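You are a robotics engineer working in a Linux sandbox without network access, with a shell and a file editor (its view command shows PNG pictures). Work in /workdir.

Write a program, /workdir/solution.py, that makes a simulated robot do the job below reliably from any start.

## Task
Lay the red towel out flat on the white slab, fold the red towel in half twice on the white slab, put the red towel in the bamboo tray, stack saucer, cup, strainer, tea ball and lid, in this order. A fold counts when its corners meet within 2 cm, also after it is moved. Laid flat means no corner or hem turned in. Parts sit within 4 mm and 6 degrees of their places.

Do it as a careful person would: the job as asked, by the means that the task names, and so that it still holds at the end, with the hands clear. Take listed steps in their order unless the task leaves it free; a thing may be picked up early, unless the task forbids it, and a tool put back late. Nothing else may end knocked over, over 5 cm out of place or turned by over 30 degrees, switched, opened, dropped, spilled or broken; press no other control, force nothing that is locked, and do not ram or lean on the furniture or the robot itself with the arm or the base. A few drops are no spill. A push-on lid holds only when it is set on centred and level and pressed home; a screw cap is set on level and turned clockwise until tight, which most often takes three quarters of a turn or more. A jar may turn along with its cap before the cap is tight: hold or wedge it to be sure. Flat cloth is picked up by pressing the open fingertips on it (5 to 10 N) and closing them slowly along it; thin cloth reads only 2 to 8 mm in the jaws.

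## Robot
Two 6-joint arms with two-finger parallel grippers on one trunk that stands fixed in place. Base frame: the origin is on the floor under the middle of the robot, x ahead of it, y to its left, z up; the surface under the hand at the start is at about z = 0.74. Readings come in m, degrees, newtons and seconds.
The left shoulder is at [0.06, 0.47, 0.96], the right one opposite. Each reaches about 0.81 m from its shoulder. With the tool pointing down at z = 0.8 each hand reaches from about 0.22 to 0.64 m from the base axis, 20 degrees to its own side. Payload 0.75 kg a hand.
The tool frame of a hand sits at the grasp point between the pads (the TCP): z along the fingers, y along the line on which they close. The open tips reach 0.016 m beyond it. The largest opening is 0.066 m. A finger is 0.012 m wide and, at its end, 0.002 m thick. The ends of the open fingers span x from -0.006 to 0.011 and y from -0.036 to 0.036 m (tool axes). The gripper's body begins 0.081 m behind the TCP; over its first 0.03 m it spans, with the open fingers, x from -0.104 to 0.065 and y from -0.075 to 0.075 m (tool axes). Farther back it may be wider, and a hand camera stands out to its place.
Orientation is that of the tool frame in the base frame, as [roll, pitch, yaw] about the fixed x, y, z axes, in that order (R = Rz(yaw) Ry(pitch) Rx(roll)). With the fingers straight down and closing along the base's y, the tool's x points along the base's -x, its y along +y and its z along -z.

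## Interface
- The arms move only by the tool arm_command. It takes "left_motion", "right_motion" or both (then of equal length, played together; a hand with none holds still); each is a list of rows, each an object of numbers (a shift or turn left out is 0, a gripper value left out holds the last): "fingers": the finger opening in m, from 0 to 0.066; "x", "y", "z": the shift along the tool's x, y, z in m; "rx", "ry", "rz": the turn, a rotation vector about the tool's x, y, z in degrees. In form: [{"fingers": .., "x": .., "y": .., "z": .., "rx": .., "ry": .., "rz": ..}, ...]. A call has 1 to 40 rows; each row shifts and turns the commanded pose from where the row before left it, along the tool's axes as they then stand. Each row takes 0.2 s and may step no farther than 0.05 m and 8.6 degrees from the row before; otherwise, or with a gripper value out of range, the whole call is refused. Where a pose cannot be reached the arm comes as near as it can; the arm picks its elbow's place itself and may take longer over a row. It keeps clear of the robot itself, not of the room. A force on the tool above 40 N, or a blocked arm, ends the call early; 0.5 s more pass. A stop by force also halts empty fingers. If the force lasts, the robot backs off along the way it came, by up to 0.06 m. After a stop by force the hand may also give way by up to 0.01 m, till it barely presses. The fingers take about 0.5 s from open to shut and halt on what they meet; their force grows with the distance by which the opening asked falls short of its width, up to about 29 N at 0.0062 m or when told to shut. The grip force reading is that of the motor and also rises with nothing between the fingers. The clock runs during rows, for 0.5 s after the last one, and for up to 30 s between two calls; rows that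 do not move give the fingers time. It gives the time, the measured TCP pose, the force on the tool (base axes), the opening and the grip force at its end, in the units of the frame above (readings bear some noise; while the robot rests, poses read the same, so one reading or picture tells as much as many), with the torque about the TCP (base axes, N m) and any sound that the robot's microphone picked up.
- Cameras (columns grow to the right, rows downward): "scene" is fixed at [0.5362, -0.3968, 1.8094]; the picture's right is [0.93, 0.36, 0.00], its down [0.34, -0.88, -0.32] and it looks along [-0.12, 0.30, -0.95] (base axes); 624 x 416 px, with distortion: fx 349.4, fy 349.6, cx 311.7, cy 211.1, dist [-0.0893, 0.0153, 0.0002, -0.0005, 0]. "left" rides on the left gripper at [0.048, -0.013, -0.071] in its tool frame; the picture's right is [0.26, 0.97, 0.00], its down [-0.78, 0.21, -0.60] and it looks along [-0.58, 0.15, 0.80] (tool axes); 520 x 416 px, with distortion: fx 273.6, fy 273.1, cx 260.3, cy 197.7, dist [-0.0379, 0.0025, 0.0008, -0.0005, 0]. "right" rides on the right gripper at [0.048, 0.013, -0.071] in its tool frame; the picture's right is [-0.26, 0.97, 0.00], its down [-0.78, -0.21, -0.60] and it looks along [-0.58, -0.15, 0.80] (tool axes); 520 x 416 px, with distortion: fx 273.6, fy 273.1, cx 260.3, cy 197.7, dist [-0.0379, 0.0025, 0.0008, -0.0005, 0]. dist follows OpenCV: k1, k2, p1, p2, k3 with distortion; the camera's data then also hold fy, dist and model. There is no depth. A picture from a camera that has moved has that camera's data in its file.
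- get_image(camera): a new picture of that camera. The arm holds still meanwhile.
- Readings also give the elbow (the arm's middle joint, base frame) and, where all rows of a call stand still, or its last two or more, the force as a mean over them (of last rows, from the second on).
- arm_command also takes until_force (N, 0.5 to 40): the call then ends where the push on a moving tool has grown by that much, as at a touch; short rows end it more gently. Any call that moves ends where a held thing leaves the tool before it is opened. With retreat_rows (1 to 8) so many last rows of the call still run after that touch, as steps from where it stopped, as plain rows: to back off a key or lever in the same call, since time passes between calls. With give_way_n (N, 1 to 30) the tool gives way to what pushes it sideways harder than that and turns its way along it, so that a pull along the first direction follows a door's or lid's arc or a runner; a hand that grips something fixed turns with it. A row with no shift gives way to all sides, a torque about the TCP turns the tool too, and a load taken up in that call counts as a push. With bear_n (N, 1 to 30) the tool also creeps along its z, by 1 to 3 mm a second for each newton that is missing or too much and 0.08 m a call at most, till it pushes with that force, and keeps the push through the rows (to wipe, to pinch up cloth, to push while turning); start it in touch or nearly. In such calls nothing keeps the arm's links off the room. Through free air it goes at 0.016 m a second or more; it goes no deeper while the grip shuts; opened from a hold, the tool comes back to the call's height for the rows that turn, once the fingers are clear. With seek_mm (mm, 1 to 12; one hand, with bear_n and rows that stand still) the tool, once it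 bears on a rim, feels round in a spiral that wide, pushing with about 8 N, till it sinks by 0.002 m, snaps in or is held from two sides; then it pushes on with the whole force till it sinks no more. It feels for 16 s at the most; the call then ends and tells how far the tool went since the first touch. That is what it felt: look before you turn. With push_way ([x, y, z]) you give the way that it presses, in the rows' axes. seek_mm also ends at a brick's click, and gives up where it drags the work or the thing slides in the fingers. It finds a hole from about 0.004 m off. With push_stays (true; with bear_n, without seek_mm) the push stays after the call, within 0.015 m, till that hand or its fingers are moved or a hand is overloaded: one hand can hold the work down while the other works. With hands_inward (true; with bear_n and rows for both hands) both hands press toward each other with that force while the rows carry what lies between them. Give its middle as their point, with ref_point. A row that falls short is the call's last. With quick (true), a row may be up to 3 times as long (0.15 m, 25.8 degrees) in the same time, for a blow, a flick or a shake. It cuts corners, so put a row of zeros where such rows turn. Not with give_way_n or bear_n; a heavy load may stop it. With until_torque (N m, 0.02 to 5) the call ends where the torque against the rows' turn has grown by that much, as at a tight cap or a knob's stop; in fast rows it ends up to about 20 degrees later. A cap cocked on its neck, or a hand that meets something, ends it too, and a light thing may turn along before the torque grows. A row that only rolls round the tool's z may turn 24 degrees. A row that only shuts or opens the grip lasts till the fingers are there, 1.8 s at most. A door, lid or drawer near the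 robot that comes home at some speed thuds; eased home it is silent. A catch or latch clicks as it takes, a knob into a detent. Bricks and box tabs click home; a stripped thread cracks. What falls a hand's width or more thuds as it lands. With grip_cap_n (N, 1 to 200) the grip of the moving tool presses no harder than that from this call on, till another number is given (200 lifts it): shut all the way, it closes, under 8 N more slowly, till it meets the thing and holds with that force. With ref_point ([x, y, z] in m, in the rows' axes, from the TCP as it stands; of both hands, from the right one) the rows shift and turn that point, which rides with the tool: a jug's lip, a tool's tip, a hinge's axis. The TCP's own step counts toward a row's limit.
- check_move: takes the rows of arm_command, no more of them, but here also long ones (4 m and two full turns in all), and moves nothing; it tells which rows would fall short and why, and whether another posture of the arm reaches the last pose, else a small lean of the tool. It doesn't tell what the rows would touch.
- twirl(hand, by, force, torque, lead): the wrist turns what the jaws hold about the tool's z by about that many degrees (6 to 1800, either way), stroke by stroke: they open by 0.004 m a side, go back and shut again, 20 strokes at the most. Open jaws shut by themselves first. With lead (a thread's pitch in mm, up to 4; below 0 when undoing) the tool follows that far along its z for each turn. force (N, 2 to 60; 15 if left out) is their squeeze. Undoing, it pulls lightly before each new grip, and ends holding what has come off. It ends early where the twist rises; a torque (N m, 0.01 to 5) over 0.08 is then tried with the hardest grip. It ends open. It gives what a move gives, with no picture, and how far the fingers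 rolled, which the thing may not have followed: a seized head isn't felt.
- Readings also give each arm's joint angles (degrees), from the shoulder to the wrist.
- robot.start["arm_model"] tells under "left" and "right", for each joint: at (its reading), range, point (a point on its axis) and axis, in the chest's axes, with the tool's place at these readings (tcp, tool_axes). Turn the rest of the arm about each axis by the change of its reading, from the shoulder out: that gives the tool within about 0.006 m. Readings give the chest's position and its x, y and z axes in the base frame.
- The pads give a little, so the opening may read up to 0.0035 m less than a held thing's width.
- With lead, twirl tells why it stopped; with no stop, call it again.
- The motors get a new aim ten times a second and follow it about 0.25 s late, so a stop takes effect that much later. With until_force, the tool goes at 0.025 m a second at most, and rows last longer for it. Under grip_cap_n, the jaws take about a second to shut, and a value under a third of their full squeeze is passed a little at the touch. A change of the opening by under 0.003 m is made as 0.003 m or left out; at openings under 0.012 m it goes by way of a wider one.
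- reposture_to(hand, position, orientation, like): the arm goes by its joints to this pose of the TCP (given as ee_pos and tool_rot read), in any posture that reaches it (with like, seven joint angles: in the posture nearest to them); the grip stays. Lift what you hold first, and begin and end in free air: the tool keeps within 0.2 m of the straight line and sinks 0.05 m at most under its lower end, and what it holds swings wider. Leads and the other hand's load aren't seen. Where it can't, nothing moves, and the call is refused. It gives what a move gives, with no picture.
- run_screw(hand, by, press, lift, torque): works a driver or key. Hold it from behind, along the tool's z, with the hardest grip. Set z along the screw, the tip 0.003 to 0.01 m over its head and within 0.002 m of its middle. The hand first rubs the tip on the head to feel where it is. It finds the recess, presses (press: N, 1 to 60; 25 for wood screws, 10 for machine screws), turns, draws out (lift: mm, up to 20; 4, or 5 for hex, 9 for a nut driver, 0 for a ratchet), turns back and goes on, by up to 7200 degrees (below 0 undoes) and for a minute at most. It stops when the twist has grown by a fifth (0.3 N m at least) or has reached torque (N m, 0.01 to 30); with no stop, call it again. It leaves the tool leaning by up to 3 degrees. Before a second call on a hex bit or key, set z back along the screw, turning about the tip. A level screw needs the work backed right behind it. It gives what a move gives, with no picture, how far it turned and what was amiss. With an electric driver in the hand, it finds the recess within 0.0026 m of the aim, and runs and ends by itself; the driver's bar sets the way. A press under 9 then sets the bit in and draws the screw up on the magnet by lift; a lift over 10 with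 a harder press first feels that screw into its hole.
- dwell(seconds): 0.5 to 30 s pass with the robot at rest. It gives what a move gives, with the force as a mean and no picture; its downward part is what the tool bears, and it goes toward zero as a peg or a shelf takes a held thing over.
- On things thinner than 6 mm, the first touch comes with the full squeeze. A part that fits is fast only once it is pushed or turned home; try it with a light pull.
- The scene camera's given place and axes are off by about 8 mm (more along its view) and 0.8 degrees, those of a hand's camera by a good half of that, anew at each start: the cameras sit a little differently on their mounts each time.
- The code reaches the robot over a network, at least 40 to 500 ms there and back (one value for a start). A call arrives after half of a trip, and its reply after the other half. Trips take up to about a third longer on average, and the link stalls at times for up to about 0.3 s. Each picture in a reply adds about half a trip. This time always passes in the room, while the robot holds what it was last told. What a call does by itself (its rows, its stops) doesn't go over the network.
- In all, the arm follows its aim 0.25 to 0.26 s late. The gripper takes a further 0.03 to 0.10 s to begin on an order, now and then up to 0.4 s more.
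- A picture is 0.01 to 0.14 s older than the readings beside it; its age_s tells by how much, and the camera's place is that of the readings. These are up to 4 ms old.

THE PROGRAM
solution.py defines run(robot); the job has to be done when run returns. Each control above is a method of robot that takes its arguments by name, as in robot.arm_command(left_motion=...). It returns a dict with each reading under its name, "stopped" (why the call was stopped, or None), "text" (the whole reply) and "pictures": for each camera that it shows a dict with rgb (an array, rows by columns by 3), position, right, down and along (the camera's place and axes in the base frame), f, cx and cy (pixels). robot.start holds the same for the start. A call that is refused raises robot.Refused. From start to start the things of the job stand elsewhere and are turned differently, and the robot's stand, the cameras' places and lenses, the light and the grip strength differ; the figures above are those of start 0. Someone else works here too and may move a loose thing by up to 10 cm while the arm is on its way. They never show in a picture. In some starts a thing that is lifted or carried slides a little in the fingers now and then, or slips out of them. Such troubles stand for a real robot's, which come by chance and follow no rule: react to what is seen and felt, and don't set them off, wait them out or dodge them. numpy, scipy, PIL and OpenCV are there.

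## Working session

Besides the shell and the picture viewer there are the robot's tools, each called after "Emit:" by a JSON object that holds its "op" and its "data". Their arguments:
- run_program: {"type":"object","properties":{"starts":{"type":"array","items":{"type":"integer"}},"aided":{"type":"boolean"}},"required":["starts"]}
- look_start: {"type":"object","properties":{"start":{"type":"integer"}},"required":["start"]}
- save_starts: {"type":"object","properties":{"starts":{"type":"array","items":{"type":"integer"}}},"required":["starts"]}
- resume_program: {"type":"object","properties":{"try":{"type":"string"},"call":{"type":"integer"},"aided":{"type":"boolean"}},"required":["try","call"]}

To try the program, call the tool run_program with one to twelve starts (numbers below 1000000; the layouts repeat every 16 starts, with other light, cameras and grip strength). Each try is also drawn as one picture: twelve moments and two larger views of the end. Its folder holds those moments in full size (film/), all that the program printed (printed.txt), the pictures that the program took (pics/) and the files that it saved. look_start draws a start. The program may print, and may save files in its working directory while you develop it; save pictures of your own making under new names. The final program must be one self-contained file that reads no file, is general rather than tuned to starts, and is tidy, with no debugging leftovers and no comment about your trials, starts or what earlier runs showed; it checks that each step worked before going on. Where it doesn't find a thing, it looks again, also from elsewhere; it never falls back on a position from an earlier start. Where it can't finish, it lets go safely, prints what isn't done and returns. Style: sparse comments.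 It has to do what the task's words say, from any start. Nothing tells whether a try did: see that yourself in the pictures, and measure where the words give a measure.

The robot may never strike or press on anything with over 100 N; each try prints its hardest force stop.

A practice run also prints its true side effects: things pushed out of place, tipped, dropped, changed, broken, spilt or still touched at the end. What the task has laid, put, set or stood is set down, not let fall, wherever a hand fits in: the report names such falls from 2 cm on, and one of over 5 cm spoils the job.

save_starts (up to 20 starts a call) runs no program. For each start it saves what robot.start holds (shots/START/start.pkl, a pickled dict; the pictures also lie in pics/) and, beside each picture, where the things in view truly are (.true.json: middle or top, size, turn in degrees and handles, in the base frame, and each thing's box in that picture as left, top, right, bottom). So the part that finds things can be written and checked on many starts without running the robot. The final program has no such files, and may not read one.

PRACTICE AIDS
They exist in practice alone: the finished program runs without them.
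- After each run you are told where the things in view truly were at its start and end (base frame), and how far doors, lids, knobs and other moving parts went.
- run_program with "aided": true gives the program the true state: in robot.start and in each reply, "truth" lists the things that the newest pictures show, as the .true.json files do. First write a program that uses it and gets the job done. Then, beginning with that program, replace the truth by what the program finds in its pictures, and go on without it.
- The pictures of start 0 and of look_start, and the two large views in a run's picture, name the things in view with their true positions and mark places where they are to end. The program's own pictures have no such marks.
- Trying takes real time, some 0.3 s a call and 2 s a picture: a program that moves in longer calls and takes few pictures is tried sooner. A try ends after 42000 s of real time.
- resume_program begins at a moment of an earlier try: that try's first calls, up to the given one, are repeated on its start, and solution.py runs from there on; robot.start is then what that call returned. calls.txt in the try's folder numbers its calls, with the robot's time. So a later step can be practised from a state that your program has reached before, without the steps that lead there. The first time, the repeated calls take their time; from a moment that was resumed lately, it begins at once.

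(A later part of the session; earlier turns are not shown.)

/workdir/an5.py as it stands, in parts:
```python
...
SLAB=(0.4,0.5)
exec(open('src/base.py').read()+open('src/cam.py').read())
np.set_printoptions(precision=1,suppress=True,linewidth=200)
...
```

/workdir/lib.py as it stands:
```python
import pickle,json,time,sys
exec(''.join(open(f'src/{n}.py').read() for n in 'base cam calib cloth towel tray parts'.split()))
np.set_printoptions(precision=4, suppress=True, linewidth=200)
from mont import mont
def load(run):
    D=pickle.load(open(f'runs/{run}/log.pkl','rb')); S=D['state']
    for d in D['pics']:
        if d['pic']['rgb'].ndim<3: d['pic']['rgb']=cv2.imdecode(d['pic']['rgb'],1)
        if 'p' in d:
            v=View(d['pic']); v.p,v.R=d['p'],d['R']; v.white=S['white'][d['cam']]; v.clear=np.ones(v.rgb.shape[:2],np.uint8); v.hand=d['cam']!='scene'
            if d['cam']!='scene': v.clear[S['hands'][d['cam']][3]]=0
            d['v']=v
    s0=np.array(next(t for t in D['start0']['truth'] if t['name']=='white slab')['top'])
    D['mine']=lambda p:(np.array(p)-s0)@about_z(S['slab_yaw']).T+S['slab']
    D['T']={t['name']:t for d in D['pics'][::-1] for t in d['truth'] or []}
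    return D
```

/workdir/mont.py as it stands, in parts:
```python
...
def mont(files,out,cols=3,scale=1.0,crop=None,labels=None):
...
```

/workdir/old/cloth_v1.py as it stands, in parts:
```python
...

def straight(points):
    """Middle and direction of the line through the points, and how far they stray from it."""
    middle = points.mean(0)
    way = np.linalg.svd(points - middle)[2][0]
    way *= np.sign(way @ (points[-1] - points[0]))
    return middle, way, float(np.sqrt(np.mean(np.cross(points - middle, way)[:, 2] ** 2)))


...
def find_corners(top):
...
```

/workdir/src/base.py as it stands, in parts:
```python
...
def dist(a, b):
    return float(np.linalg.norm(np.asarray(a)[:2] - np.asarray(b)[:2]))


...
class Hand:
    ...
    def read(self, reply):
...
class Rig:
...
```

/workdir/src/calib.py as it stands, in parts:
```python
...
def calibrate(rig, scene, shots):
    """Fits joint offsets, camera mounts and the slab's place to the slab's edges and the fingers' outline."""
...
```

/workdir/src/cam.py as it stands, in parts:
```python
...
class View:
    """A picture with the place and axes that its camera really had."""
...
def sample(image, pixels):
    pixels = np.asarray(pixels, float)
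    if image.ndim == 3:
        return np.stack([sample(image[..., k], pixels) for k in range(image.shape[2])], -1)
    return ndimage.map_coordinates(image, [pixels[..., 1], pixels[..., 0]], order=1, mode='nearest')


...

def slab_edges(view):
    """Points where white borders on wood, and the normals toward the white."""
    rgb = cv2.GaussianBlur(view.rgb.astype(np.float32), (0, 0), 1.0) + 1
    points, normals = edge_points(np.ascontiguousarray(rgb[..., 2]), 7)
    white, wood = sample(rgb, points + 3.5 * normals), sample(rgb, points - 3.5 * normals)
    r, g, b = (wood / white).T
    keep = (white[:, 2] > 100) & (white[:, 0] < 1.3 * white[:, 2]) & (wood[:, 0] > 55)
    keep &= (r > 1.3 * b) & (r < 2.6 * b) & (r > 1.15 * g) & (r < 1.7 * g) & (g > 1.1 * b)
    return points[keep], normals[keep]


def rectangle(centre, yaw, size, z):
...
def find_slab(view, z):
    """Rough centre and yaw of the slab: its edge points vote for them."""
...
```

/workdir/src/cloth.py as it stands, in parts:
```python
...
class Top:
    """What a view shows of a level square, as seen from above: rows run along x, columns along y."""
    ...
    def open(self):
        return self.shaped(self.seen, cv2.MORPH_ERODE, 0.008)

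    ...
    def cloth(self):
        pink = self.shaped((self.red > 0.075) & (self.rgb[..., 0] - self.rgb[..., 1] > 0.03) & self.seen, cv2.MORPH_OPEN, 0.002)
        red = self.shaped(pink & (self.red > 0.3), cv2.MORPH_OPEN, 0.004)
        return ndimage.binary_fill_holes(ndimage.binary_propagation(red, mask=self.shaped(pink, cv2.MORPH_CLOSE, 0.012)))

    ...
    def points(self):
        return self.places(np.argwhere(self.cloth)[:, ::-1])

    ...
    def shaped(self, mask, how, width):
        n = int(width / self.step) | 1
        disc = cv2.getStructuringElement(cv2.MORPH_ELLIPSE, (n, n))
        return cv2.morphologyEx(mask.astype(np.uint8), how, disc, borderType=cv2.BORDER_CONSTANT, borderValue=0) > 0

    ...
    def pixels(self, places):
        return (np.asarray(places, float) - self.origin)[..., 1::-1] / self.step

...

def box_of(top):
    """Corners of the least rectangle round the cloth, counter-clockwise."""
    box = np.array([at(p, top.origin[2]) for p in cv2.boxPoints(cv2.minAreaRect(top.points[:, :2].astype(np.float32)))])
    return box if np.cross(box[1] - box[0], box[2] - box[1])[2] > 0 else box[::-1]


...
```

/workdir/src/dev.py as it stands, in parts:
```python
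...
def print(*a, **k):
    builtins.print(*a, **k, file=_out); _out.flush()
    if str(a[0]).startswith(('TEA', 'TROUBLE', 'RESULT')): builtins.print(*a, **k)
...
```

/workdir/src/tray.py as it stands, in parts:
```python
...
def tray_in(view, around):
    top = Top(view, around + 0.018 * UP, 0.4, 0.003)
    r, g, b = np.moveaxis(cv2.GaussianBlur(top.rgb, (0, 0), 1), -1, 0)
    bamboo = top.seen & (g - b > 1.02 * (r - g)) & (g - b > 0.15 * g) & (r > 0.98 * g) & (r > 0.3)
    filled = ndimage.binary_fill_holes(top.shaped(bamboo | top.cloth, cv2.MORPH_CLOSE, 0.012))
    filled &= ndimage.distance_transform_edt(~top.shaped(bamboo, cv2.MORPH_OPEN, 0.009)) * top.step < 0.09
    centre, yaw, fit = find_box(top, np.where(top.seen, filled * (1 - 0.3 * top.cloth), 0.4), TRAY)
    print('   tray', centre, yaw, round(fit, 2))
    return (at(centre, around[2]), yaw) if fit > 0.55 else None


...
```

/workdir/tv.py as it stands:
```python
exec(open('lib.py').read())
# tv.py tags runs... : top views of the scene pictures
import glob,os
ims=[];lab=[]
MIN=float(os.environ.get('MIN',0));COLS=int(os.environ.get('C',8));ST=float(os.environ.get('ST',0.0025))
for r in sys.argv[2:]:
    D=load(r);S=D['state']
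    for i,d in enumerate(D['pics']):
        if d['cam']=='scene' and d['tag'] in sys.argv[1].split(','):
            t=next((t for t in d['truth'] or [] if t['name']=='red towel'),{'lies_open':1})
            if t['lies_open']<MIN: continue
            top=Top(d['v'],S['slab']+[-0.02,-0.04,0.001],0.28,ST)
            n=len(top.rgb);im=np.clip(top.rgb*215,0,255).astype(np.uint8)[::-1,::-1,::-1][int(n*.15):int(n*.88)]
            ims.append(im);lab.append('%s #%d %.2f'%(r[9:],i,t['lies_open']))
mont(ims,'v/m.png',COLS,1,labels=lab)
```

View /workdir/v/m.png

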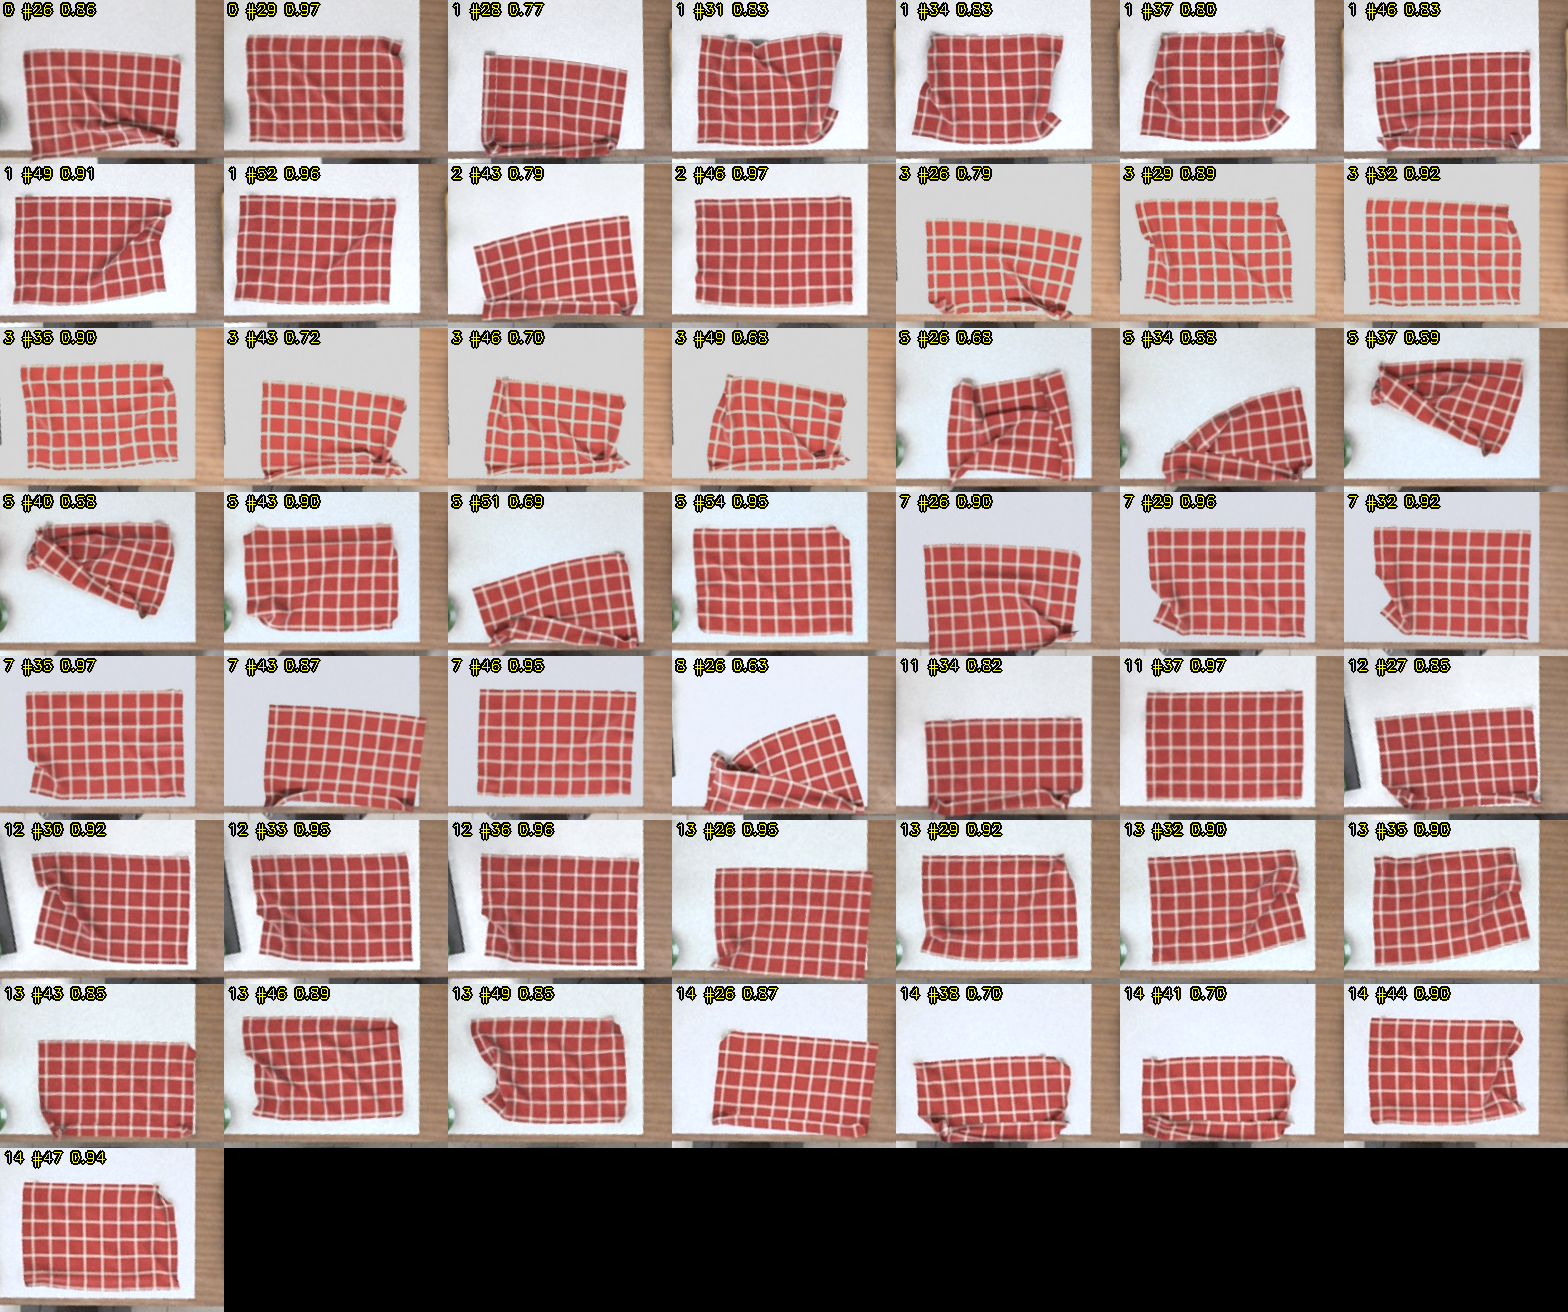

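```bash
cd /workdir && C=9 ST=0.003 python3 tv.py tail,diagonal 071_start{2,5,11,8,14,13,4}
```

```text
(no output)
```

View /workdir/v/m.png

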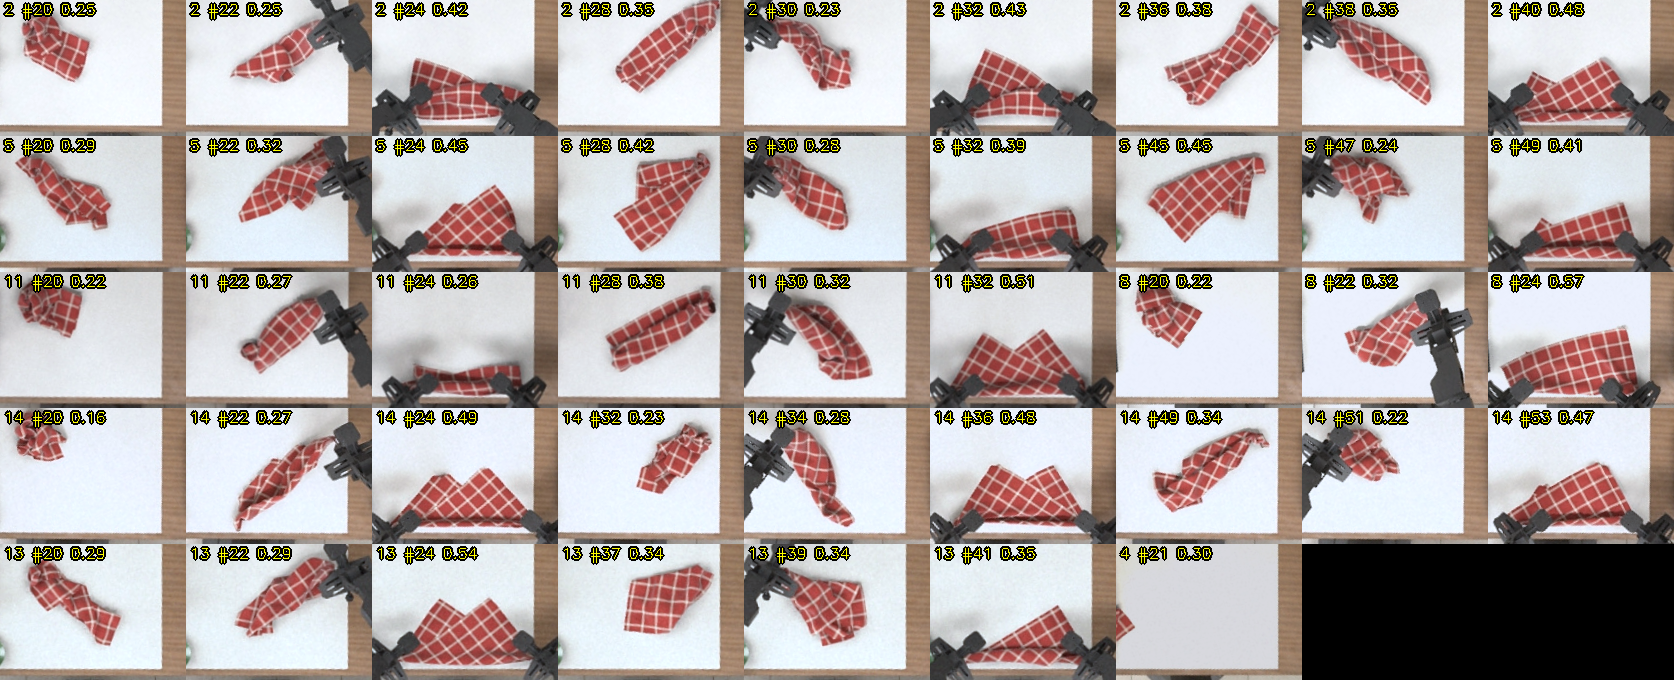

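```bash
cd /workdir && for s in 1 3 5 13 14; do echo == $s; grep -A2 "far corner" runs/071_start$s/mine.txt | grep pinch | sed 's/  pinch //; s/\[ */[/g' | tr -s ' ' | sed 's/\(0\.[0-9][0-9]\)[0-9]* \(-\?0\.[0-9][0-9]\)[0-9 ]*\]/\1 \2]/' | paste - - | cut -c1-200; done; grep pinch runs/071_start4/mine.txt; python3 - <<'E'
import pickle,numpy as np
D=pickle.load(open('runs/071_start4/log.pkl','rb'))
for m in D['moves'][-7:]: print(m['clock'],m['left']['tip'].round(3),m['left']['gap'],m['stopped'])
E
ls runs/071_start4/film; python3 mont.py runs/071_start4/film/*1[0-2]* -c 3 -s 0.8
```

```text
== 1
left [0.46 0.11] tilt 0 down [4.1 -2. 1.7] shut [-0.2 0.5 -3. ] gap 0.0015 t 208.3	left [0.51 0.13] tilt 0 down [1.9 -2.4 -0.2] shut [2.3 -7.3 5.5] gap 0.0027 t 240.9
right [0.52 -0.17] tilt 0 down [4. 1.8 7.4] shut [-0. 5.5 7.3] gap 0.0042 t 240.9	left [0.52 0.12] tilt 3 down [-0.9 -1.3 -0.8] shut [-0. -0.3 0.1] gap 0.0 t 275.0
right [0.52 -0.16] tilt 0 down [1.7 1.7 7.5] shut [1.2 3.4 7.3] gap 0.0023 t 275.0	left [0.45 0.13] tilt 0 down [1.4 0.9 -2.4] shut [-3.6 -6.2 -3.3] gap 0.0023 t 433.9
left [0.52 0.16] tilt 0 down [2.1 -0.6 3.4] shut [-0.1 -9. 3.7] gap 0.0023 t 469.3	right [0.52 -0.17] tilt 0 down [3.3 2.5 7.7] shut [-0.7 8. 8.6] gap 0.0042 t 469.3
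== 3
left [0.47 0.10] tilt 0 down [3.6 -1.9 7.7] shut [-6.6 -12.6 2.2] gap 0.0024 t 187.2	left [0.52 0.13] tilt 0 down [1. 0.8 0.4] shut [-1.1 -3.4 0.2] gap 0.0024 t 225.3
left [0.48 0.08] tilt 0 down [-0. -1.3 2.9] shut [-0. -4.1 6.4] gap 0.0028 t 417.4	right [0.44 -0.19] tilt 0 down [2.3 1.1 2.2] shut [5.9 -0.6 2.8] gap 0.0 t 417.4
left [0.48 0.06] tilt 4 down [0.5 0.2 0.6] shut [2.5 -3.6 4. ] gap 0.0024 t 441.9	right [0.45 -0.18] tilt 0 down [1.4 1.9 2.7] shut [1.9 0. 1.9] gap 0.0 t 441.9
left [0.49 0.04] tilt 11 down [1. -0.5 2.7] shut [6.7 -3.1 8. ] gap 0.0 t 464.0	right [0.45 -0.17] tilt 0 down [0.5 1.3 2.2] shut [3.3 2. 3.4] gap 0.0024 t 464.0
== 5
left [0.57 0.08] tilt 23 down [3.1 -2.2 3.7] shut [3.3 -2.8 5.1] gap 0.0027 t 385.5	right [0.58 -0.18] tilt 5 down [-1.4 -0.1 1.6] shut [1.1 1.9 6.4] gap 0.0 t 385.5
left [0.58 0.08] tilt 25 down [3.2 -2.5 3.8] shut [5. -1.4 5.8] gap 0.0034 t 412.6	right [0.58 -0.16] tilt 9 down [0.7 -2.3 1.8] shut [2. -2.1 2.4] gap 0.0054 t 412.6
left [0.43 0.11] tilt 0 down [2.2 -0. 0.6] shut [1.2 -2.8 0.3] gap 0.0051 t 599.9	left [0.57 0.12] tilt 12 down [2.2 -1.1 1.9] shut [-2. -6.7 2. ] gap 0.0031 t 647.0
== 13
left [0.54 0.11] tilt 8 down [0.6 0.1 1.2] shut [-3.6 -11. 1.1] gap 0.0043 t 216.9	left [0.57 0.16] tilt 7 down [1.5 -1.5 1.3] shut [3.6 -3.9 1.3] gap 0.0022 t 262.6
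right [0.57 -0.12] tilt 14 down [-0. 1.1 5.1] shut [1.4 5.4 6.7] gap 0.0022 t 262.6	left [0.57 0.15] tilt 8 down [1. -2.8 1.5] shut [1.8 0.8 1. ] gap 0.0029 t 304.9
left [0.52 0.13] tilt 0 down [6.6 -3.6 11.1] shut [0.4 -12. 5.7] gap 0.0029 t 466.8	right [0.52 -0.18] tilt 0 down [1.3 1.8 4.2] shut [-1. 11.2 5.8] gap 0.0043 t 466.8
left [0.58 0.17] tilt 8 down [2.2 -3.3 8.5] shut [-0. -11.5 7.3] gap 0.0025 t 509.1	right [0.58 -0.12] tilt 16 down [2.2 0.2 5.3] shut [1.5 7.1 6.2] gap 0.0025 t 509.1
left [0.58 0.16] tilt 9 down [3. -1.1 1.9] shut [0.8 -1.3 1.5] gap 0.0032 t 550.4	right [0.58 -0.12] tilt 17 down [3.8 0.7 5. ] shut [5.9 6.4 12.9] gap 0.0022 t 550.4
== 14
left [0.49 0.05] tilt 8 down [3.8 -4.9 11.3] shut [0.8 -2. 4.7] gap 0.001 t 222.6	left [0.42 0.11] tilt 0 down [0.7 -0.5 1.4] shut [-2.3 -10.4 1.5] gap 0.0022 t 411.8
right [0.42 -0.17] tilt 0 down [0. 2. 1.8] shut [-2.6 12.4 2.5] gap 0.0024 t 411.8	left [0.52 0.11] tilt 3 down [0.6 -1. 4.7] shut [-1.8 -3.9 1.7] gap 0.0023 t 449.9
right [0.52 -0.18] tilt 0 down [4. 1.3 5.1] shut [2.7 4.2 4.2] gap 0.0019 t 449.9	left [0.31 0.06] tilt 0 down [1.9 -0. 2.1] shut [4.3 0.7 2.3] gap 0.0049 t 615.1
right [0.43 -0.18] tilt 0 down [0.9 0.4 1. ] shut [5.7 1.2 2.5] gap 0.0025 t 615.1	
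  pinch left [0.5261 0.0549] tilt 19 down [ 2.8 -2.9  5.4] shut [ 3.1 -2.7  5.7] gap 0.0023 t 64.4
64.4 [0.529 0.052 0.747] 0.0023 None
70.4 [ 0.303 -0.119  1.21 ] 0.0015 None
75.8 [0.514 0.148 0.837] 0.0015 None
77.5 [0.516 0.147 0.761] 0.0015 None
79.7 [0.515 0.147 0.856] 0.0661 None
83.6 [0.268 0.5   1.03 ] 0.0661 None
89.6 [0.267 0.501 1.03 ] 0.0661 None
00_0s.png
01_12s.png
02_18s.png
03_30s.png
04_41s.png
05_46s.png
06_49s.png
07_56s.png
08_70s.png
09_84s.png
10_84s.png
11_90s.png
```

View /workdir/v/m.png

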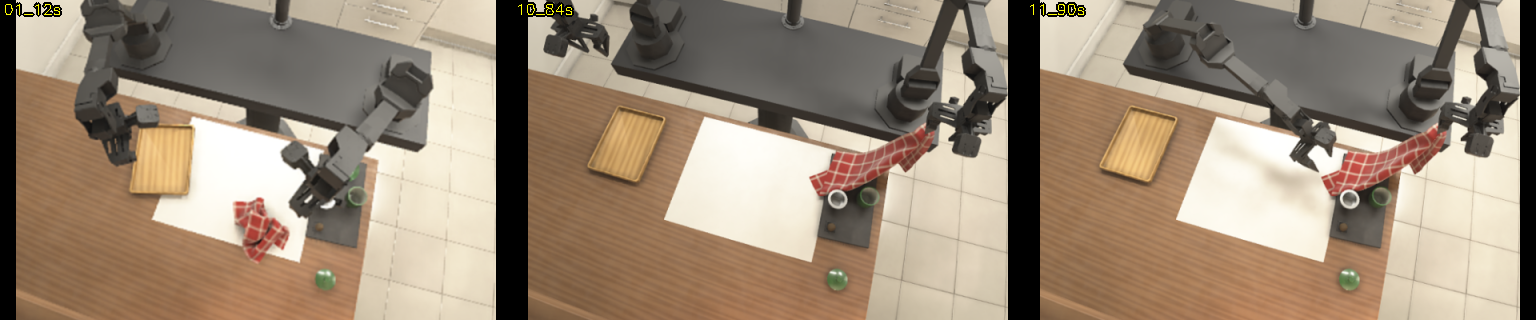

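```bash
cd /workdir && cat > pv.py <<'E'
exec(open('lib.py').read())
# pv.py run:i,j,k ... : pictures by number (hand pictures turned upright)
import os
ims=[];lab=[]
for a in sys.argv[1:]:
    r,ks=a.split(':');D=load(r)
    for k in ks.split(','):
        for i in ([int(k)] if k.lstrip('-').isdigit() else [i for i,d in enumerate(D['pics']) if d['tag']==k]):
            d=D['pics'][i];im=d['pic']['rgb'][...,::-1]
            if d['cam']=='scene':
                t=next((t for t in d['truth'] or [] if t['name']=='red towel'),None);b=t['box'] if t else (212,108,412,308);c=((b[0]+b[2])/2,(b[1]+b[3])/2)
                x=int(np.clip(c[0]-100,0,424));y=int(np.clip(c[1]-80,0,256));im=cv2.resize(im[y:y+160,x:x+200],(520,416),interpolation=cv2.INTER_CUBIC)
            else: im=im[::-1,::-1]
            ims.append(im);lab.append('%s #%d %s %s'%(r[9:],i,d['tag'],d['cam'][0]))
n=len(ims);mont(ims,'v/m.png',int(os.environ.get('C',3 if n<7 else 4 if n<13 else 5)),float(os.environ.get('S',0.9 if n<7 else 0.7 if n<13 else 0.58)),labels=lab)
E
python3 pv.py 071_start4:21,22 071_start3:27,28,44,45 071_start1:29,30 071_start13:44,45 071_start14:27,28
```

```text
Traceback (most recent call last):
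  File "/workdir/pv.py", line 11, in <module>
    t=next((t for t in d['truth'] or [] if t['name']=='red towel'),None);b=t['box'] if t else (212,108,412,308);c=((b[0]+b[2])/2,(b[1]+b[3])/2)
                                                                           ~^^^^^^^
KeyError: 'box'
```

View /workdir/v/m.png

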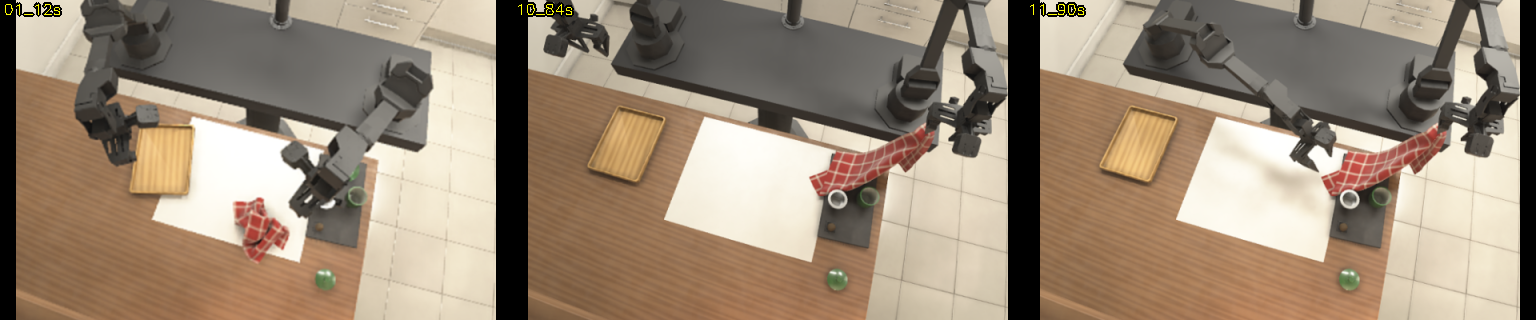

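```bash
cd /workdir && python3 - <<'E'
s=open('pv.py').read()
s=s.replace("b=t['box'] if t else (212,108,412,308);c=((b[0]+b[2])/2,(b[1]+b[3])/2)","c=d['v'].pixels(D['mine'](t['centre']) if t else D['state']['slab'])")
open('pv.py','w').write(s)
E
python3 pv.py 071_start4:21,22 071_start3:27,28,44,45 071_start1:29,30 071_start13:44,45 071_start14:27,28
```

```text
(no output)
```

View /workdir/v/m.png

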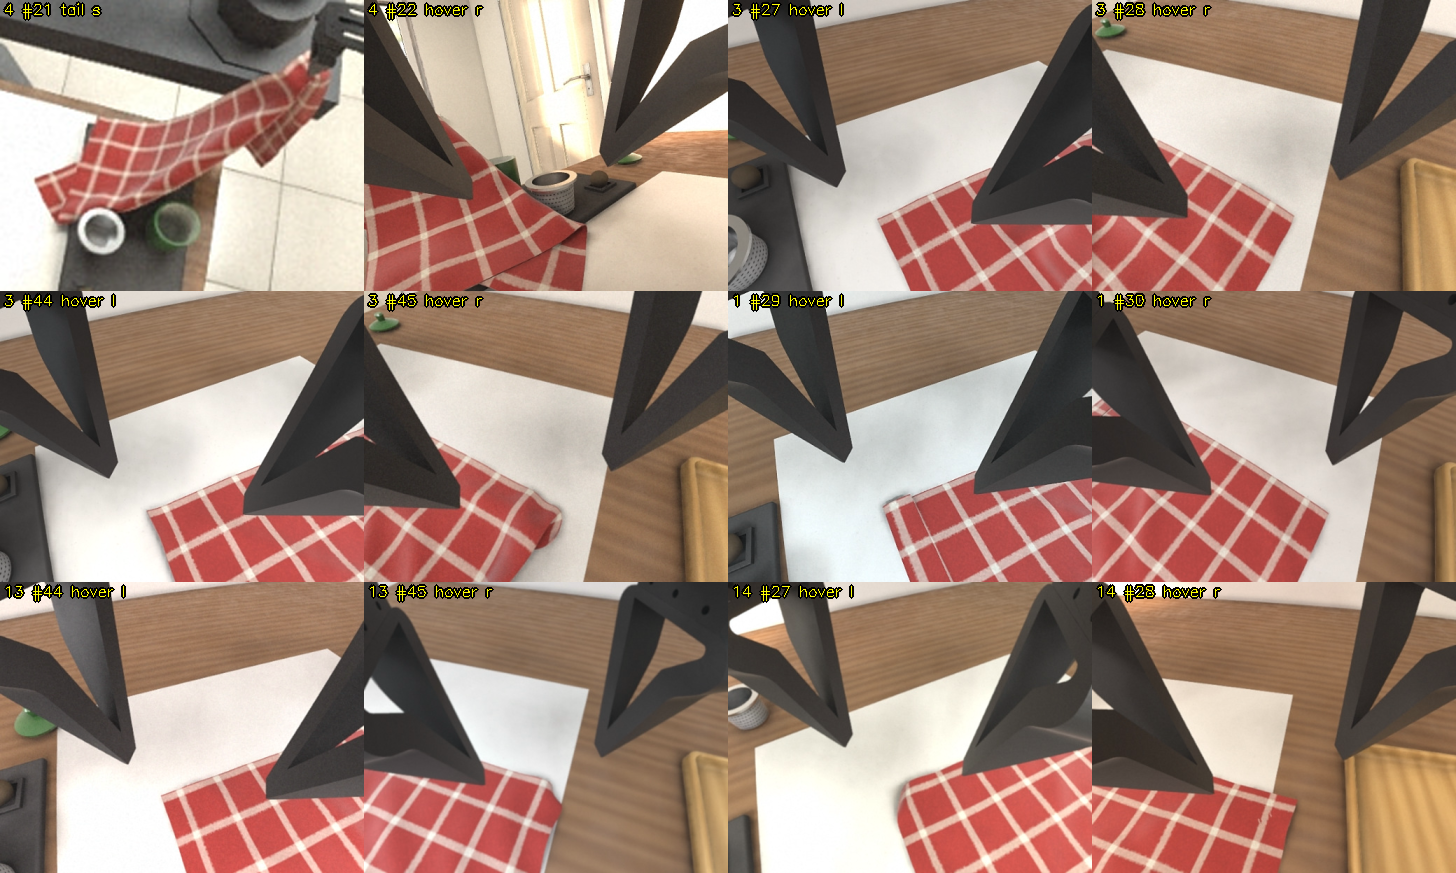

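```bash
cd /workdir && cat > t11.py <<'E'
exec(open('lib.py').read())
import glob
class FakeRobot: pass
def recal(D):
    r=FakeRobot(); r.start=D['start0']; rig=Rig(r); H={'left':rig.left,'right':rig.right}
    scene=View(D['pics'][0]['pic']); shots=[(View(d['pic'],H[d['cam']]),d['q'][d['cam']]) for d in D['pics'][1:13]]
    calibrate(rig,scene,shots); return rig,scene,shots
if __name__=='__main__':
  for r in sys.argv[1:]:
    D=load(r);S=D['state'];s=np.array(next(t for t in D['start0']['truth'] if t['name']=='white slab')['top'])
    rig,scene,shots=recal(D)
    print(r,'run',((S['slab']-s)*1000).round(1),'now',((rig.slab-s)*1000).round(1),'rough',((find_slab(View(D['pics'][0]['pic']),0.74)[0]-s[:2])*1000).round(),'med %.2f'%np.median(abs(rig.report[1])),rig.report[2])
E
python3 t11.py $(ls runs | grep ^071); python3 - <<'E'
exec(open('/workdir/t11.py').read().split("if __name__")[0])
D=load('071_start1');ims=[]
mont([D['pics'][i]['pic']['rgb'][...,::-1] for i in (0,1,2,4)],'v/m.png',4,0.62)
E
```

```text
071_start0 run [ 5.3  0.3 -1.1] now [ 5.3  0.3 -1.2] rough [16. 28.] med 0.09 [4, 3, 3, 4, 4, 4, 4, 4, 4, 3, 3, 3, 3, 6, 6]
071_start1 run [-4.8 28.3  5.8] now [-4.9 28.2  6. ] rough [24. 20.] med 0.20 [4, 3, 2, 3, 3, 4, 3, 3, 4, 3, 2, 2, 3, 4, 2]
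071_start11 run [-0.1 -1.3  0.7] now [-0.1 -1.2  0.6] rough [-18. -14.] med 0.10 [4, 3, 3, 4, 4, 4, 4, 4, 4, 3, 3, 3, 3, 6, 6]
071_start12 run [ 4.8  1.3 -0.4] now [ 4.8  1.2 -0.4] rough [ 8. 16.] med 0.09 [4, 4, 3, 3, 3, 4, 4, 3, 4, 3, 2, 2, 2, 6, 6]
071_start13 run [ 6.9 -1.7  1.4] now [ 6.8 -1.8  1.3] rough [ 6. -6.] med 0.11 [4, 4, 3, 4, 3, 4, 4, 4, 4, 3, 3, 3, 3, 6, 6]
071_start14 run [-1.8 -2.1 -1.7] now [-1.8 -2.1 -1.7] rough [32. -4.] med 0.09 [4, 4, 3, 4, 3, 4, 4, 4, 4, 3, 3, 3, 3, 6, 6]
071_start2 run [-2.2 -0.7 -1.1] now [-2.3 -0.7 -1.1] rough [-8. -6.] med 0.08 [4, 3, 3, 4, 3, 4, 4, 4, 3, 3, 2, 2, 3, 6, 6]
071_start3 run [2.1 0.6 0.7] now [2.1 0.7 0.6] rough [-8.  4.] med 0.10 [4, 4, 3, 3, 4, 3, 3, 4, 3, 3, 3, 3, 3, 6, 6]
071_start4 run [-1.  -0.9  0.9] now [-1.1 -1.   0.8] rough [ 24. -14.] med 0.09 [4, 3, 3, 3, 3, 3, 3, 4, 4, 3, 3, 3, 3, 6, 6]
071_start5 run [0.7 0.2 1. ] now [0.8 0.7 1.4] rough [14. -4.] med 0.10 [4, 3, 3, 3, 3, 4, 3, 3, 4, 3, 3, 3, 3, 6, 6]
071_start7 run [-1.3  1.2  2.2] now [-1.3  1.2  2.2] rough [ 8. 18.] med 0.14 [4, 3, 3, 3, 3, 4, 4, 4, 4, 3, 3, 3, 3, 6, 6]
071_start8 run [ 7.4 -2.7 -0.8] now [ 7.5 -2.7 -0.8] rough [-18.   6.] med 0.12 [4, 3, 4, 3, 4, 4, 3, 3, 3, 3, 2, 3, 3, 6, 6]
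```

View /workdir/v/m.png

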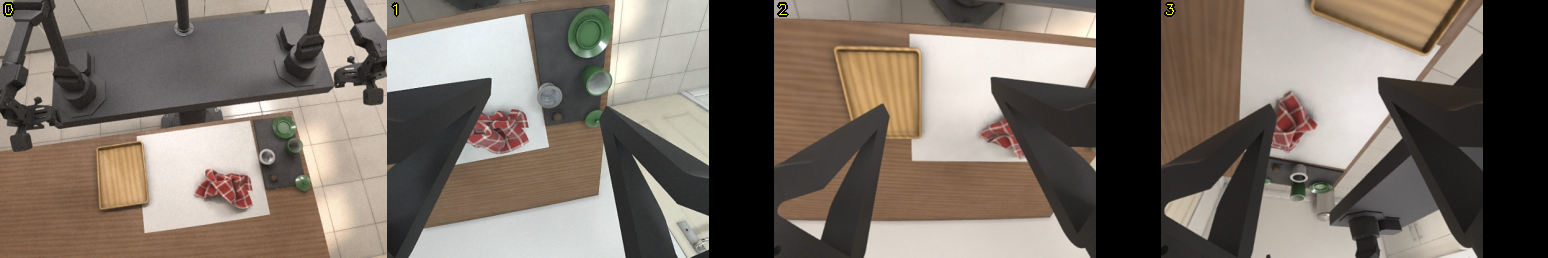

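```bash
cd /workdir && python3 - <<'E'
s=open('src/cam.py').read()
s=s.replace("""& (g > 1.1 * b)
    return points[keep], normals[keep]""","""& (g > 1.1 * b)
    for way in (3.5, 6, 9, 13, 18):
        keep &= ~bamboo(sample(rgb, points - way * normals) / white)
    return points[keep], normals[keep]""")
s=s.replace("def slab_edges(view):","""def bamboo(rgb):
    r, g, b = np.moveaxis(rgb, -1, 0)
    return (g - b > 1.02 * (r - g)) & (g - b > 0.15 * g) & (r > 0.98 * g) & (r > 0.3)


def slab_edges(view):""")
open('src/cam.py','w').write(s)
s=open('src/tray.py').read()
s=s.replace("""    r, g, b = np.moveaxis(cv2.GaussianBlur(top.rgb, (0, 0), 1), -1, 0)
    bamboo = top.seen & (g - b > 1.02 * (r - g)) & (g - b > 0.15 * g) & (r > 0.98 * g) & (r > 0.3)
""","""    wood = top.seen & bamboo(cv2.GaussianBlur(top.rgb, (0, 0), 1))
""").replace("top.shaped(bamboo |","top.shaped(wood |").replace("top.shaped(bamboo,","top.shaped(wood,")
open('src/tray.py','w').write(s)
E
cat > t12.py <<'E'
exec(open('t11.py').read().split("if __name__")[0])
import os
out=[]
for r in sorted(os.listdir('runs')):
    if not (os.path.exists(f'runs/{r}/log.pkl') and r[:3]>='062'): continue
    try: D=load(r)
    except Exception as e: continue
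    if len(D['pics'])<13 or D['start']['clock']>0: continue
    s=np.array(next(t for t in D['start0']['truth'] if t['name']=='white slab')['top'])
    try: rig,scene,shots=recal(D)
    except Trouble as e: print(r,e); continue
    print(r[:3]+r[9:].rjust(3),'d',((rig.slab-D['state']['slab'])*1000).round(1),'e',((rig.slab-s)*1000).round(),'%.2f'%np.median(abs(rig.report[1])),sum(rig.report[2][:-2]),rig.report[2][-2:],end=' | ')
E
python3 t12.py | tr -s ' '
```

```text
062 0 d [-0. -0.1 0.5] e [ 5. 1. -0.] 0.11 45 [6, 6] | 062 12 d [ 0. 0. -0.1] e [5. 2. 2.] 0.10 40 [6, 6] | 062 3 d [0. 0.1 0.2] e [ 3. -1. 1.] 0.11 43 [6, 6] | 062 5 d [-0. -0.1 0. ] e [ 1. -1. 2.] 0.09 41 [6, 6] | 062 7 d [0.1 0. 0.3] e [-0. 3. -0.] 0.11 44 [6, 6] | 062 9 d [-0. 0. -0.6] e [-0. 4. 0.] 0.12 42 [6, 6] | 063 0 d [-0.1 -0.1 0.7] e [ 5. 1. -1.] 0.10 45 [6, 6] | 063 3 d [0. 0. 0.] e [2. 1. 2.] 0.10 43 [6, 6] | 065 10 d [ 0. 0.3 -0.1] e [ 5. -2. 1.] 0.09 40 [6, 6] | 065 14 d [-0. -0. 0.] e [-2. -2. 0.] 0.11 46 [6, 6] | 065 5 d [-0. -0.1 0. ] e [-0. -1. 2.] 0.12 42 [6, 6] | 065 7 d [0.1 0. 0. ] e [-1. 1. 1.] 0.11 44 [6, 6] | 065 8 d [ 0.1 -0.2 -0.1] e [ 8. -2. -1.] 0.12 41 [6, 6] | 065 9 d [0. 0. 0.1] e [0. 4. 0.] 0.11 42 [6, 6] | 066 1 d [ -1.1 -18.8 -10.7] e [-6. 8. -2.] 0.14 42 [6, 6] | 066 10 d [-0. -0.1 -0.5] e [ 6. -3. 0.] 0.10 40 [6, 6] | 066 11 d [ 0.1 -0.3 0.1] e [-0. -0. 0.] 0.09 46 [6, 6] | 066 12 d [ 0. 0. -0.1] e [5. 2. 1.] 0.12 41 [6, 6] | 066 2 d [-0. 0.1 -0.1] e [-3. -2. 1.] 0.08 42 [6, 6] | 066 7 d [ 0.1 -0. -0.1] e [-1. 2. 2.] 0.10 44 [6, 6] | 066 8 d [ 0.1 0.3 -0.1] e [ 9. -2. -2.] 0.12 41 [6, 6] | 066 9 d [-0. 0. -0.] e [ 0. 4. -1.] 0.09 42 [6, 6] | 067 13 d [-0.1 -0. -0. ] e [ 7. -0. 0.] 0.12 46 [6, 6] | 067 15 d [-0.1 -0. 0.4] e [ 0. -1. 1.] 0.10 43 [6, 6] | 067 4 d [ 0.1 -0.2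 0.1] e [-1. 0. 0.] 0.08 41 [6, 6] | 067 6 d [0. 0.1 0.2] e [ 2. -1. -4.] 0.10 44 [6, 6] | 067 7 d [ 0. -0. -0.1] e [-1. 0. 1.] 0.10 44 [6, 6] | 068 13 d [-0. -0.1 -0.1] e [ 7. -2. 2.] 0.10 46 [6, 6] | 068 8 d [0.2 0.2 0.1] e [ 8. -3. -0.] 0.10 41 [6, 6] | 069 1 d [ -1.7 -19.7 -11.4] e [-6. 7. -3.] 0.15 42 [6, 6] | 069 10 d [-0. -0.2 0.1] e [ 5. -1. 4.] 0.11 40 [6, 6] | 069 2 d [-0.1 0.1 -0.2] e [-3. -2. -1.] 0.08 42 [6, 6] | 069 3 d [ 0. -0. -0.2] e [2. 1. 2.] 0.10 42 [6, 6] | 069 4 d [-0.1 0.2 -0.1] e [-1. -1. 3.] 0.12 41 [6, 6] | 069 6 d [0. 0.2 0.3] e [ 2. 0. -2.] 0.09 44 [6, 6] | 070 1 d [ -1.2 -19. -10.5] e [-6. 8. -2.] 0.14 42 [6, 6] | 070 13 d [-0. -0. -0.2] e [8. 1. 0.] 0.12 46 [6, 6] | 070 14 d [-0. -0. -0.1] e [-2. -2. 0.] 0.10 46 [6, 6] | 070 3 d [ 0. -0.1 -0.4] e [2. 0. 1.] 0.11 43 [6, 6] | 070 4 d [ 0.1 -0.1 -0. ] e [-1. 0. 0.] 0.10 41 [6, 6] | 070 7 d [ 0. 0.1 -0.1] e [ 0. 2. -1.] 0.13 44 [6, 6] | 071 0 d [-0. 0.1 0.1] e [ 5. 0. -1.] 0.09 45 [6, 6] | 071 1 d [ -1.3 -19.7 -8.5] e [-6. 9. -3.] 0.15 42 [6, 6] | 071 11 d [ 0.1 -0.1 -0.1] e [-0. -1. 1.] 0.10 46 [6, 6] | 071 12 d [ 0.1 -0.2 -0.1] e [ 5. 1. -0.] 0.10 40 [6, 6] | 071 13 d [-0. -0.1 -0.1] e [ 7. -2. 1.] 0.12 46 [6, 6] | 071 14 d [-0.1 0.1 0.1] e [-2. -2. -2.] 0.09 45 [6, 6] | 071 2 d [-0.1 0.1 0. ] e [-2. -1. -1.] 0.08 41 [6, 6] | 071 3 d [ 0.1 -0.1 -0.4] e [2. 1. 0.] 0.10 43 [6, 6] | 071 4 d [ 0. -0.1 0. ] e [-1. -1. 1.] 0.09 41 [6, 6] | 071 5 d [0.2 0.4 0.3] e [1. 1. 1.] 0.10 42 [6, 6] | 071 7 d [-0. 0.1 -0.4] e [-1. 1. 2.] 0.14 44 [6, 6] | 071 8 d [ 0.2 0.1 -0.4] e [ 8. -3. -1.] 0.12 41 [6, 6] | 
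```

```bash
cd /workdir && for r in 015 016 017 018; do grep -h "^MODE" runs/${r}_start9/solution.py; grep -h "towel flat" runs/${r}_start9/printed.txt | cut -c1-150; python3 - <<E
import pickle
D=pickle.load(open('runs/${r}_start9/log.pkl','rb'));print([(i,d['tag'],d['cam'][0]) for i,d in enumerate(D['pics'])])
E
done; python3 pv.py 015_start9:laid,flat 016_start9:laid,flat 047_start9:fold1,lifted
```

```text
[(0, 'begin', 's'), (1, 'hover', 'l')]
  towel flat [[492, -185, 741], [403, 187, 751], [286, 161, 761], [251, -179, 768]] 0.78 0.769
[(0, 'begin', 's'), (1, 'hover', 'l'), (2, 'hover', 'r'), (3, 'shut', 'l'), (4, 'shut', 'r'), (5, 'taut', 's'), (6, 'laid', 's'), (7, 'opened', 'l'), (8, 'opened', 'r'), (9, 'x', 's'), (10, 'hover', 'l'), (11, 'hover', 'r'), (12, 'hover', 'l'), (13, 'hover', 'r'), (14, 'flat', 's')]
[(0, 'begin', 's'), (1, 'hover', 'l'), (2, 'hover', 'r'), (3, 'shut', 'l'), (4, 'shut', 'r')]
MODE = 'straddle'
[(0, 'begin', 's'), (1, 'hover', 'l'), (2, 'hover', 'r'), (3, 'shut', 'l'), (4, 'shut', 'r')]
```

View /workdir/v/m.png

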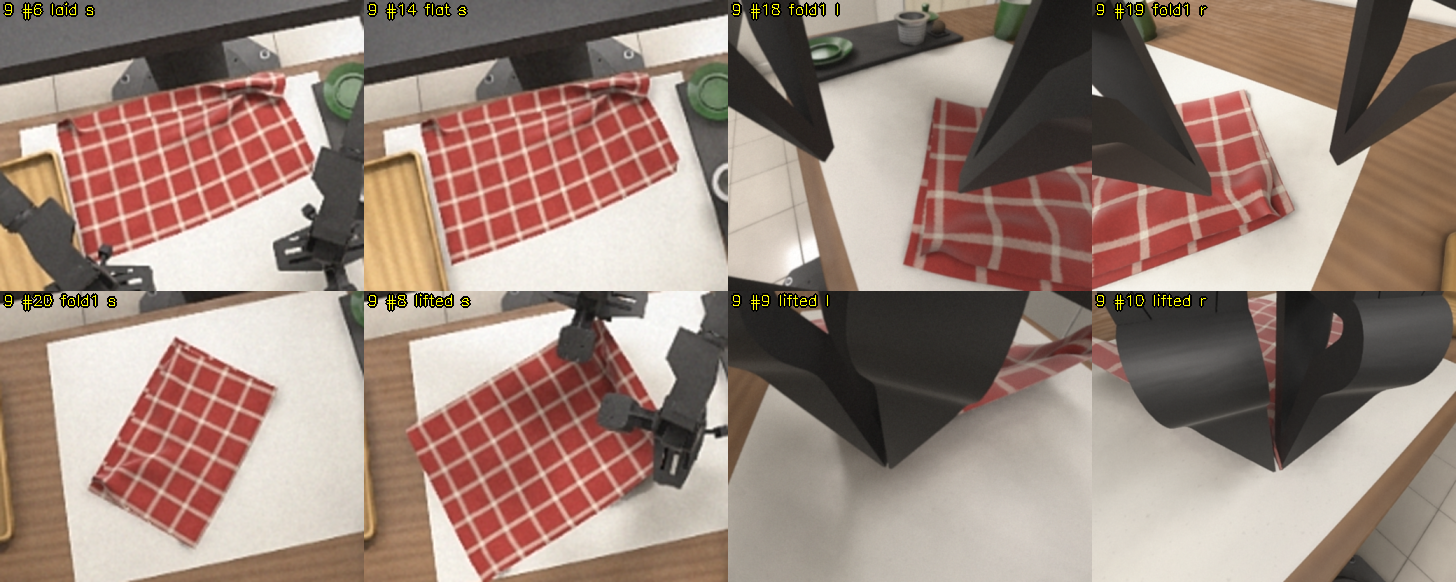

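```bash
cd /workdir && python3 - <<'E'
s=open('src/cloth.py').read(); o=open('old/cloth_v1.py').read()
s=s.replace('def box_of(top)',o[o.index('def straight(points)'):].rstrip('\n')+'\n\n\ndef box_of(top)')
open('src/cloth.py','w').write(s)
E
cat > t13.py <<'E'
exec(open('lib.py').read())
for r in sys.argv[1:]:
    D=load(r);S=D['state'];o=[]
    for i,d in enumerate(D['pics']):
        if d['cam']=='scene' and d['tag'] in('state','tail'):
            t=next(t for t in d['truth'] if t['name']=='red towel');c=D['mine'](t['own_corners'])
            if t['lies_open']>0.5 or t['top_z']>0.84: continue
            top=Top(d['v'],S['slab']+[0,-0.1,0.001],0.56,0.002)
            K=[k for k in find_corners(top) if k.point[1]<S['slab'][1]+0.2][:3]
            o.append('#%d '%i+' '.join('%.1f%s'%(k.flaw,'T' if min(dist(k.point,x) for x in c)<0.016 else 'f') for k in K))
    print(r[9:],' | '.join(o))
E
python3 t13.py $(ls runs | grep ^071) 2>&1 | tail -14
```

```text
0 #18 0.7f 1.5f 1.7f | #20 0.7T 1.1f 1.9f
1 #18 0.8f 0.9T 1.2f | #20 0.7T 0.7f 1.4f | #39 0.7T 1.5f 1.8f
11 #18 0.9T 0.9f 1.1f | #20 0.9f 1.7T 1.9f | #26 0.8T 1.5f 1.8f | #28 1.0T 1.1f 1.4f
12 #18 1.0f 1.0f 1.0f | #20 0.7T 0.9f 1.5f
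13 #18 1.3f 1.4f 1.7f | #20 0.8f 1.0f 1.0T | #37 0.8T 1.0f 1.2f
14 #18 1.1f 1.4f 1.8f | #20 0.9T 1.4f 2.9f | #29 0.8T 1.0f 2.6f | #32 0.9T 1.0f 1.7f | #49 0.9T 1.3f 1.9f
2 #18 0.8T 1.5f | #20 1.0f 1.0T 1.3f | #26 0.7T 1.0f 2.1T | #28 1.1f 1.2f 1.9f | #34 0.8T 1.1T 1.3f | #36 1.1T 1.1f 1.5T
3 #18 0.9T 1.0f 1.8f | #20 0.7T 0.8f 2.7f | #37 1.1T 1.1f 2.1T
4 #18 1.0T 1.3T 1.7T
5 #18 1.2T 1.2f 1.4f | #20 1.2f 2.3f 2.4f | #28 0.8T 1.0f 1.2f | #45 0.7T 1.1f 1.3f
7 #18 1.1T 1.2f 1.4f | #20 0.7T 0.8f 1.0f | #37 1.4T 1.7f 2.2T
8 #18 0.7T 1.2f 1.7f | #20 0.6f 0.9f 2.2f
```

```bash
cd /workdir && cat > t14.py <<'E'
exec(open('lib.py').read())
for r in sys.argv[1:]:
    D=load(r);S=D['state'];o=[]
    for i,d in enumerate(D['pics']):
        if d['cam']=='scene' and d['tag'] in('diagonal','state'):
            t=next(t for t in d['truth'] if t['name']=='red towel');c=D['mine'](t['own_corners']);m=D['moves'][d['call']-1]
            if d['tag']=='state':
                if o and '>' not in o[-1]: o[-1]+=' >%.2f'%t['lies_open']
                continue
            p=D['pics'][max(j for j in range(i) if D['pics'][j]['tag']=='tail')];first='left' if p['gap']['left']<0.02 else 'right'
            o.append(' '.join('%d:%.0f'%(np.argmin(x),x.min()*1000) for h in (first,{'left':'right','right':'left'}[first]) for x in [np.linalg.norm(c-m[h]['tip'],axis=1)]))
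    print(r[9:],' | '.join(o))
E
python3 t14.py $(ls runs | grep ^071)
```

```text
0 0:17 2:24 >0.86
1 0:52 2:24 >0.77 | 2:22 0:40 >0.83
11 3:17 1:32 >0.33 | 1:30 3:28 >0.82
12 0:24 2:28 >0.85
13 0:29 2:20 >0.95 | 1:16 3:10 >0.85
14 0:24 2:24 >0.87 | 0:29 2:24 >0.70 | 0:46 2:25 >0.54
2 3:15 1:39 >0.43 | 1:31 0:18 >0.45 | 2:27 0:20 >0.79
3 0:25 2:33 >0.79 | 2:17 0:36 >0.72
4 
5 2:21 0:33 >0.68 | 0:27 2:58 >0.58 | 3:29 1:16 >0.69
7 0:18 2:10 >0.90 | 2:19 0:27 >0.87
8 0:21 2:95 >0.63
```

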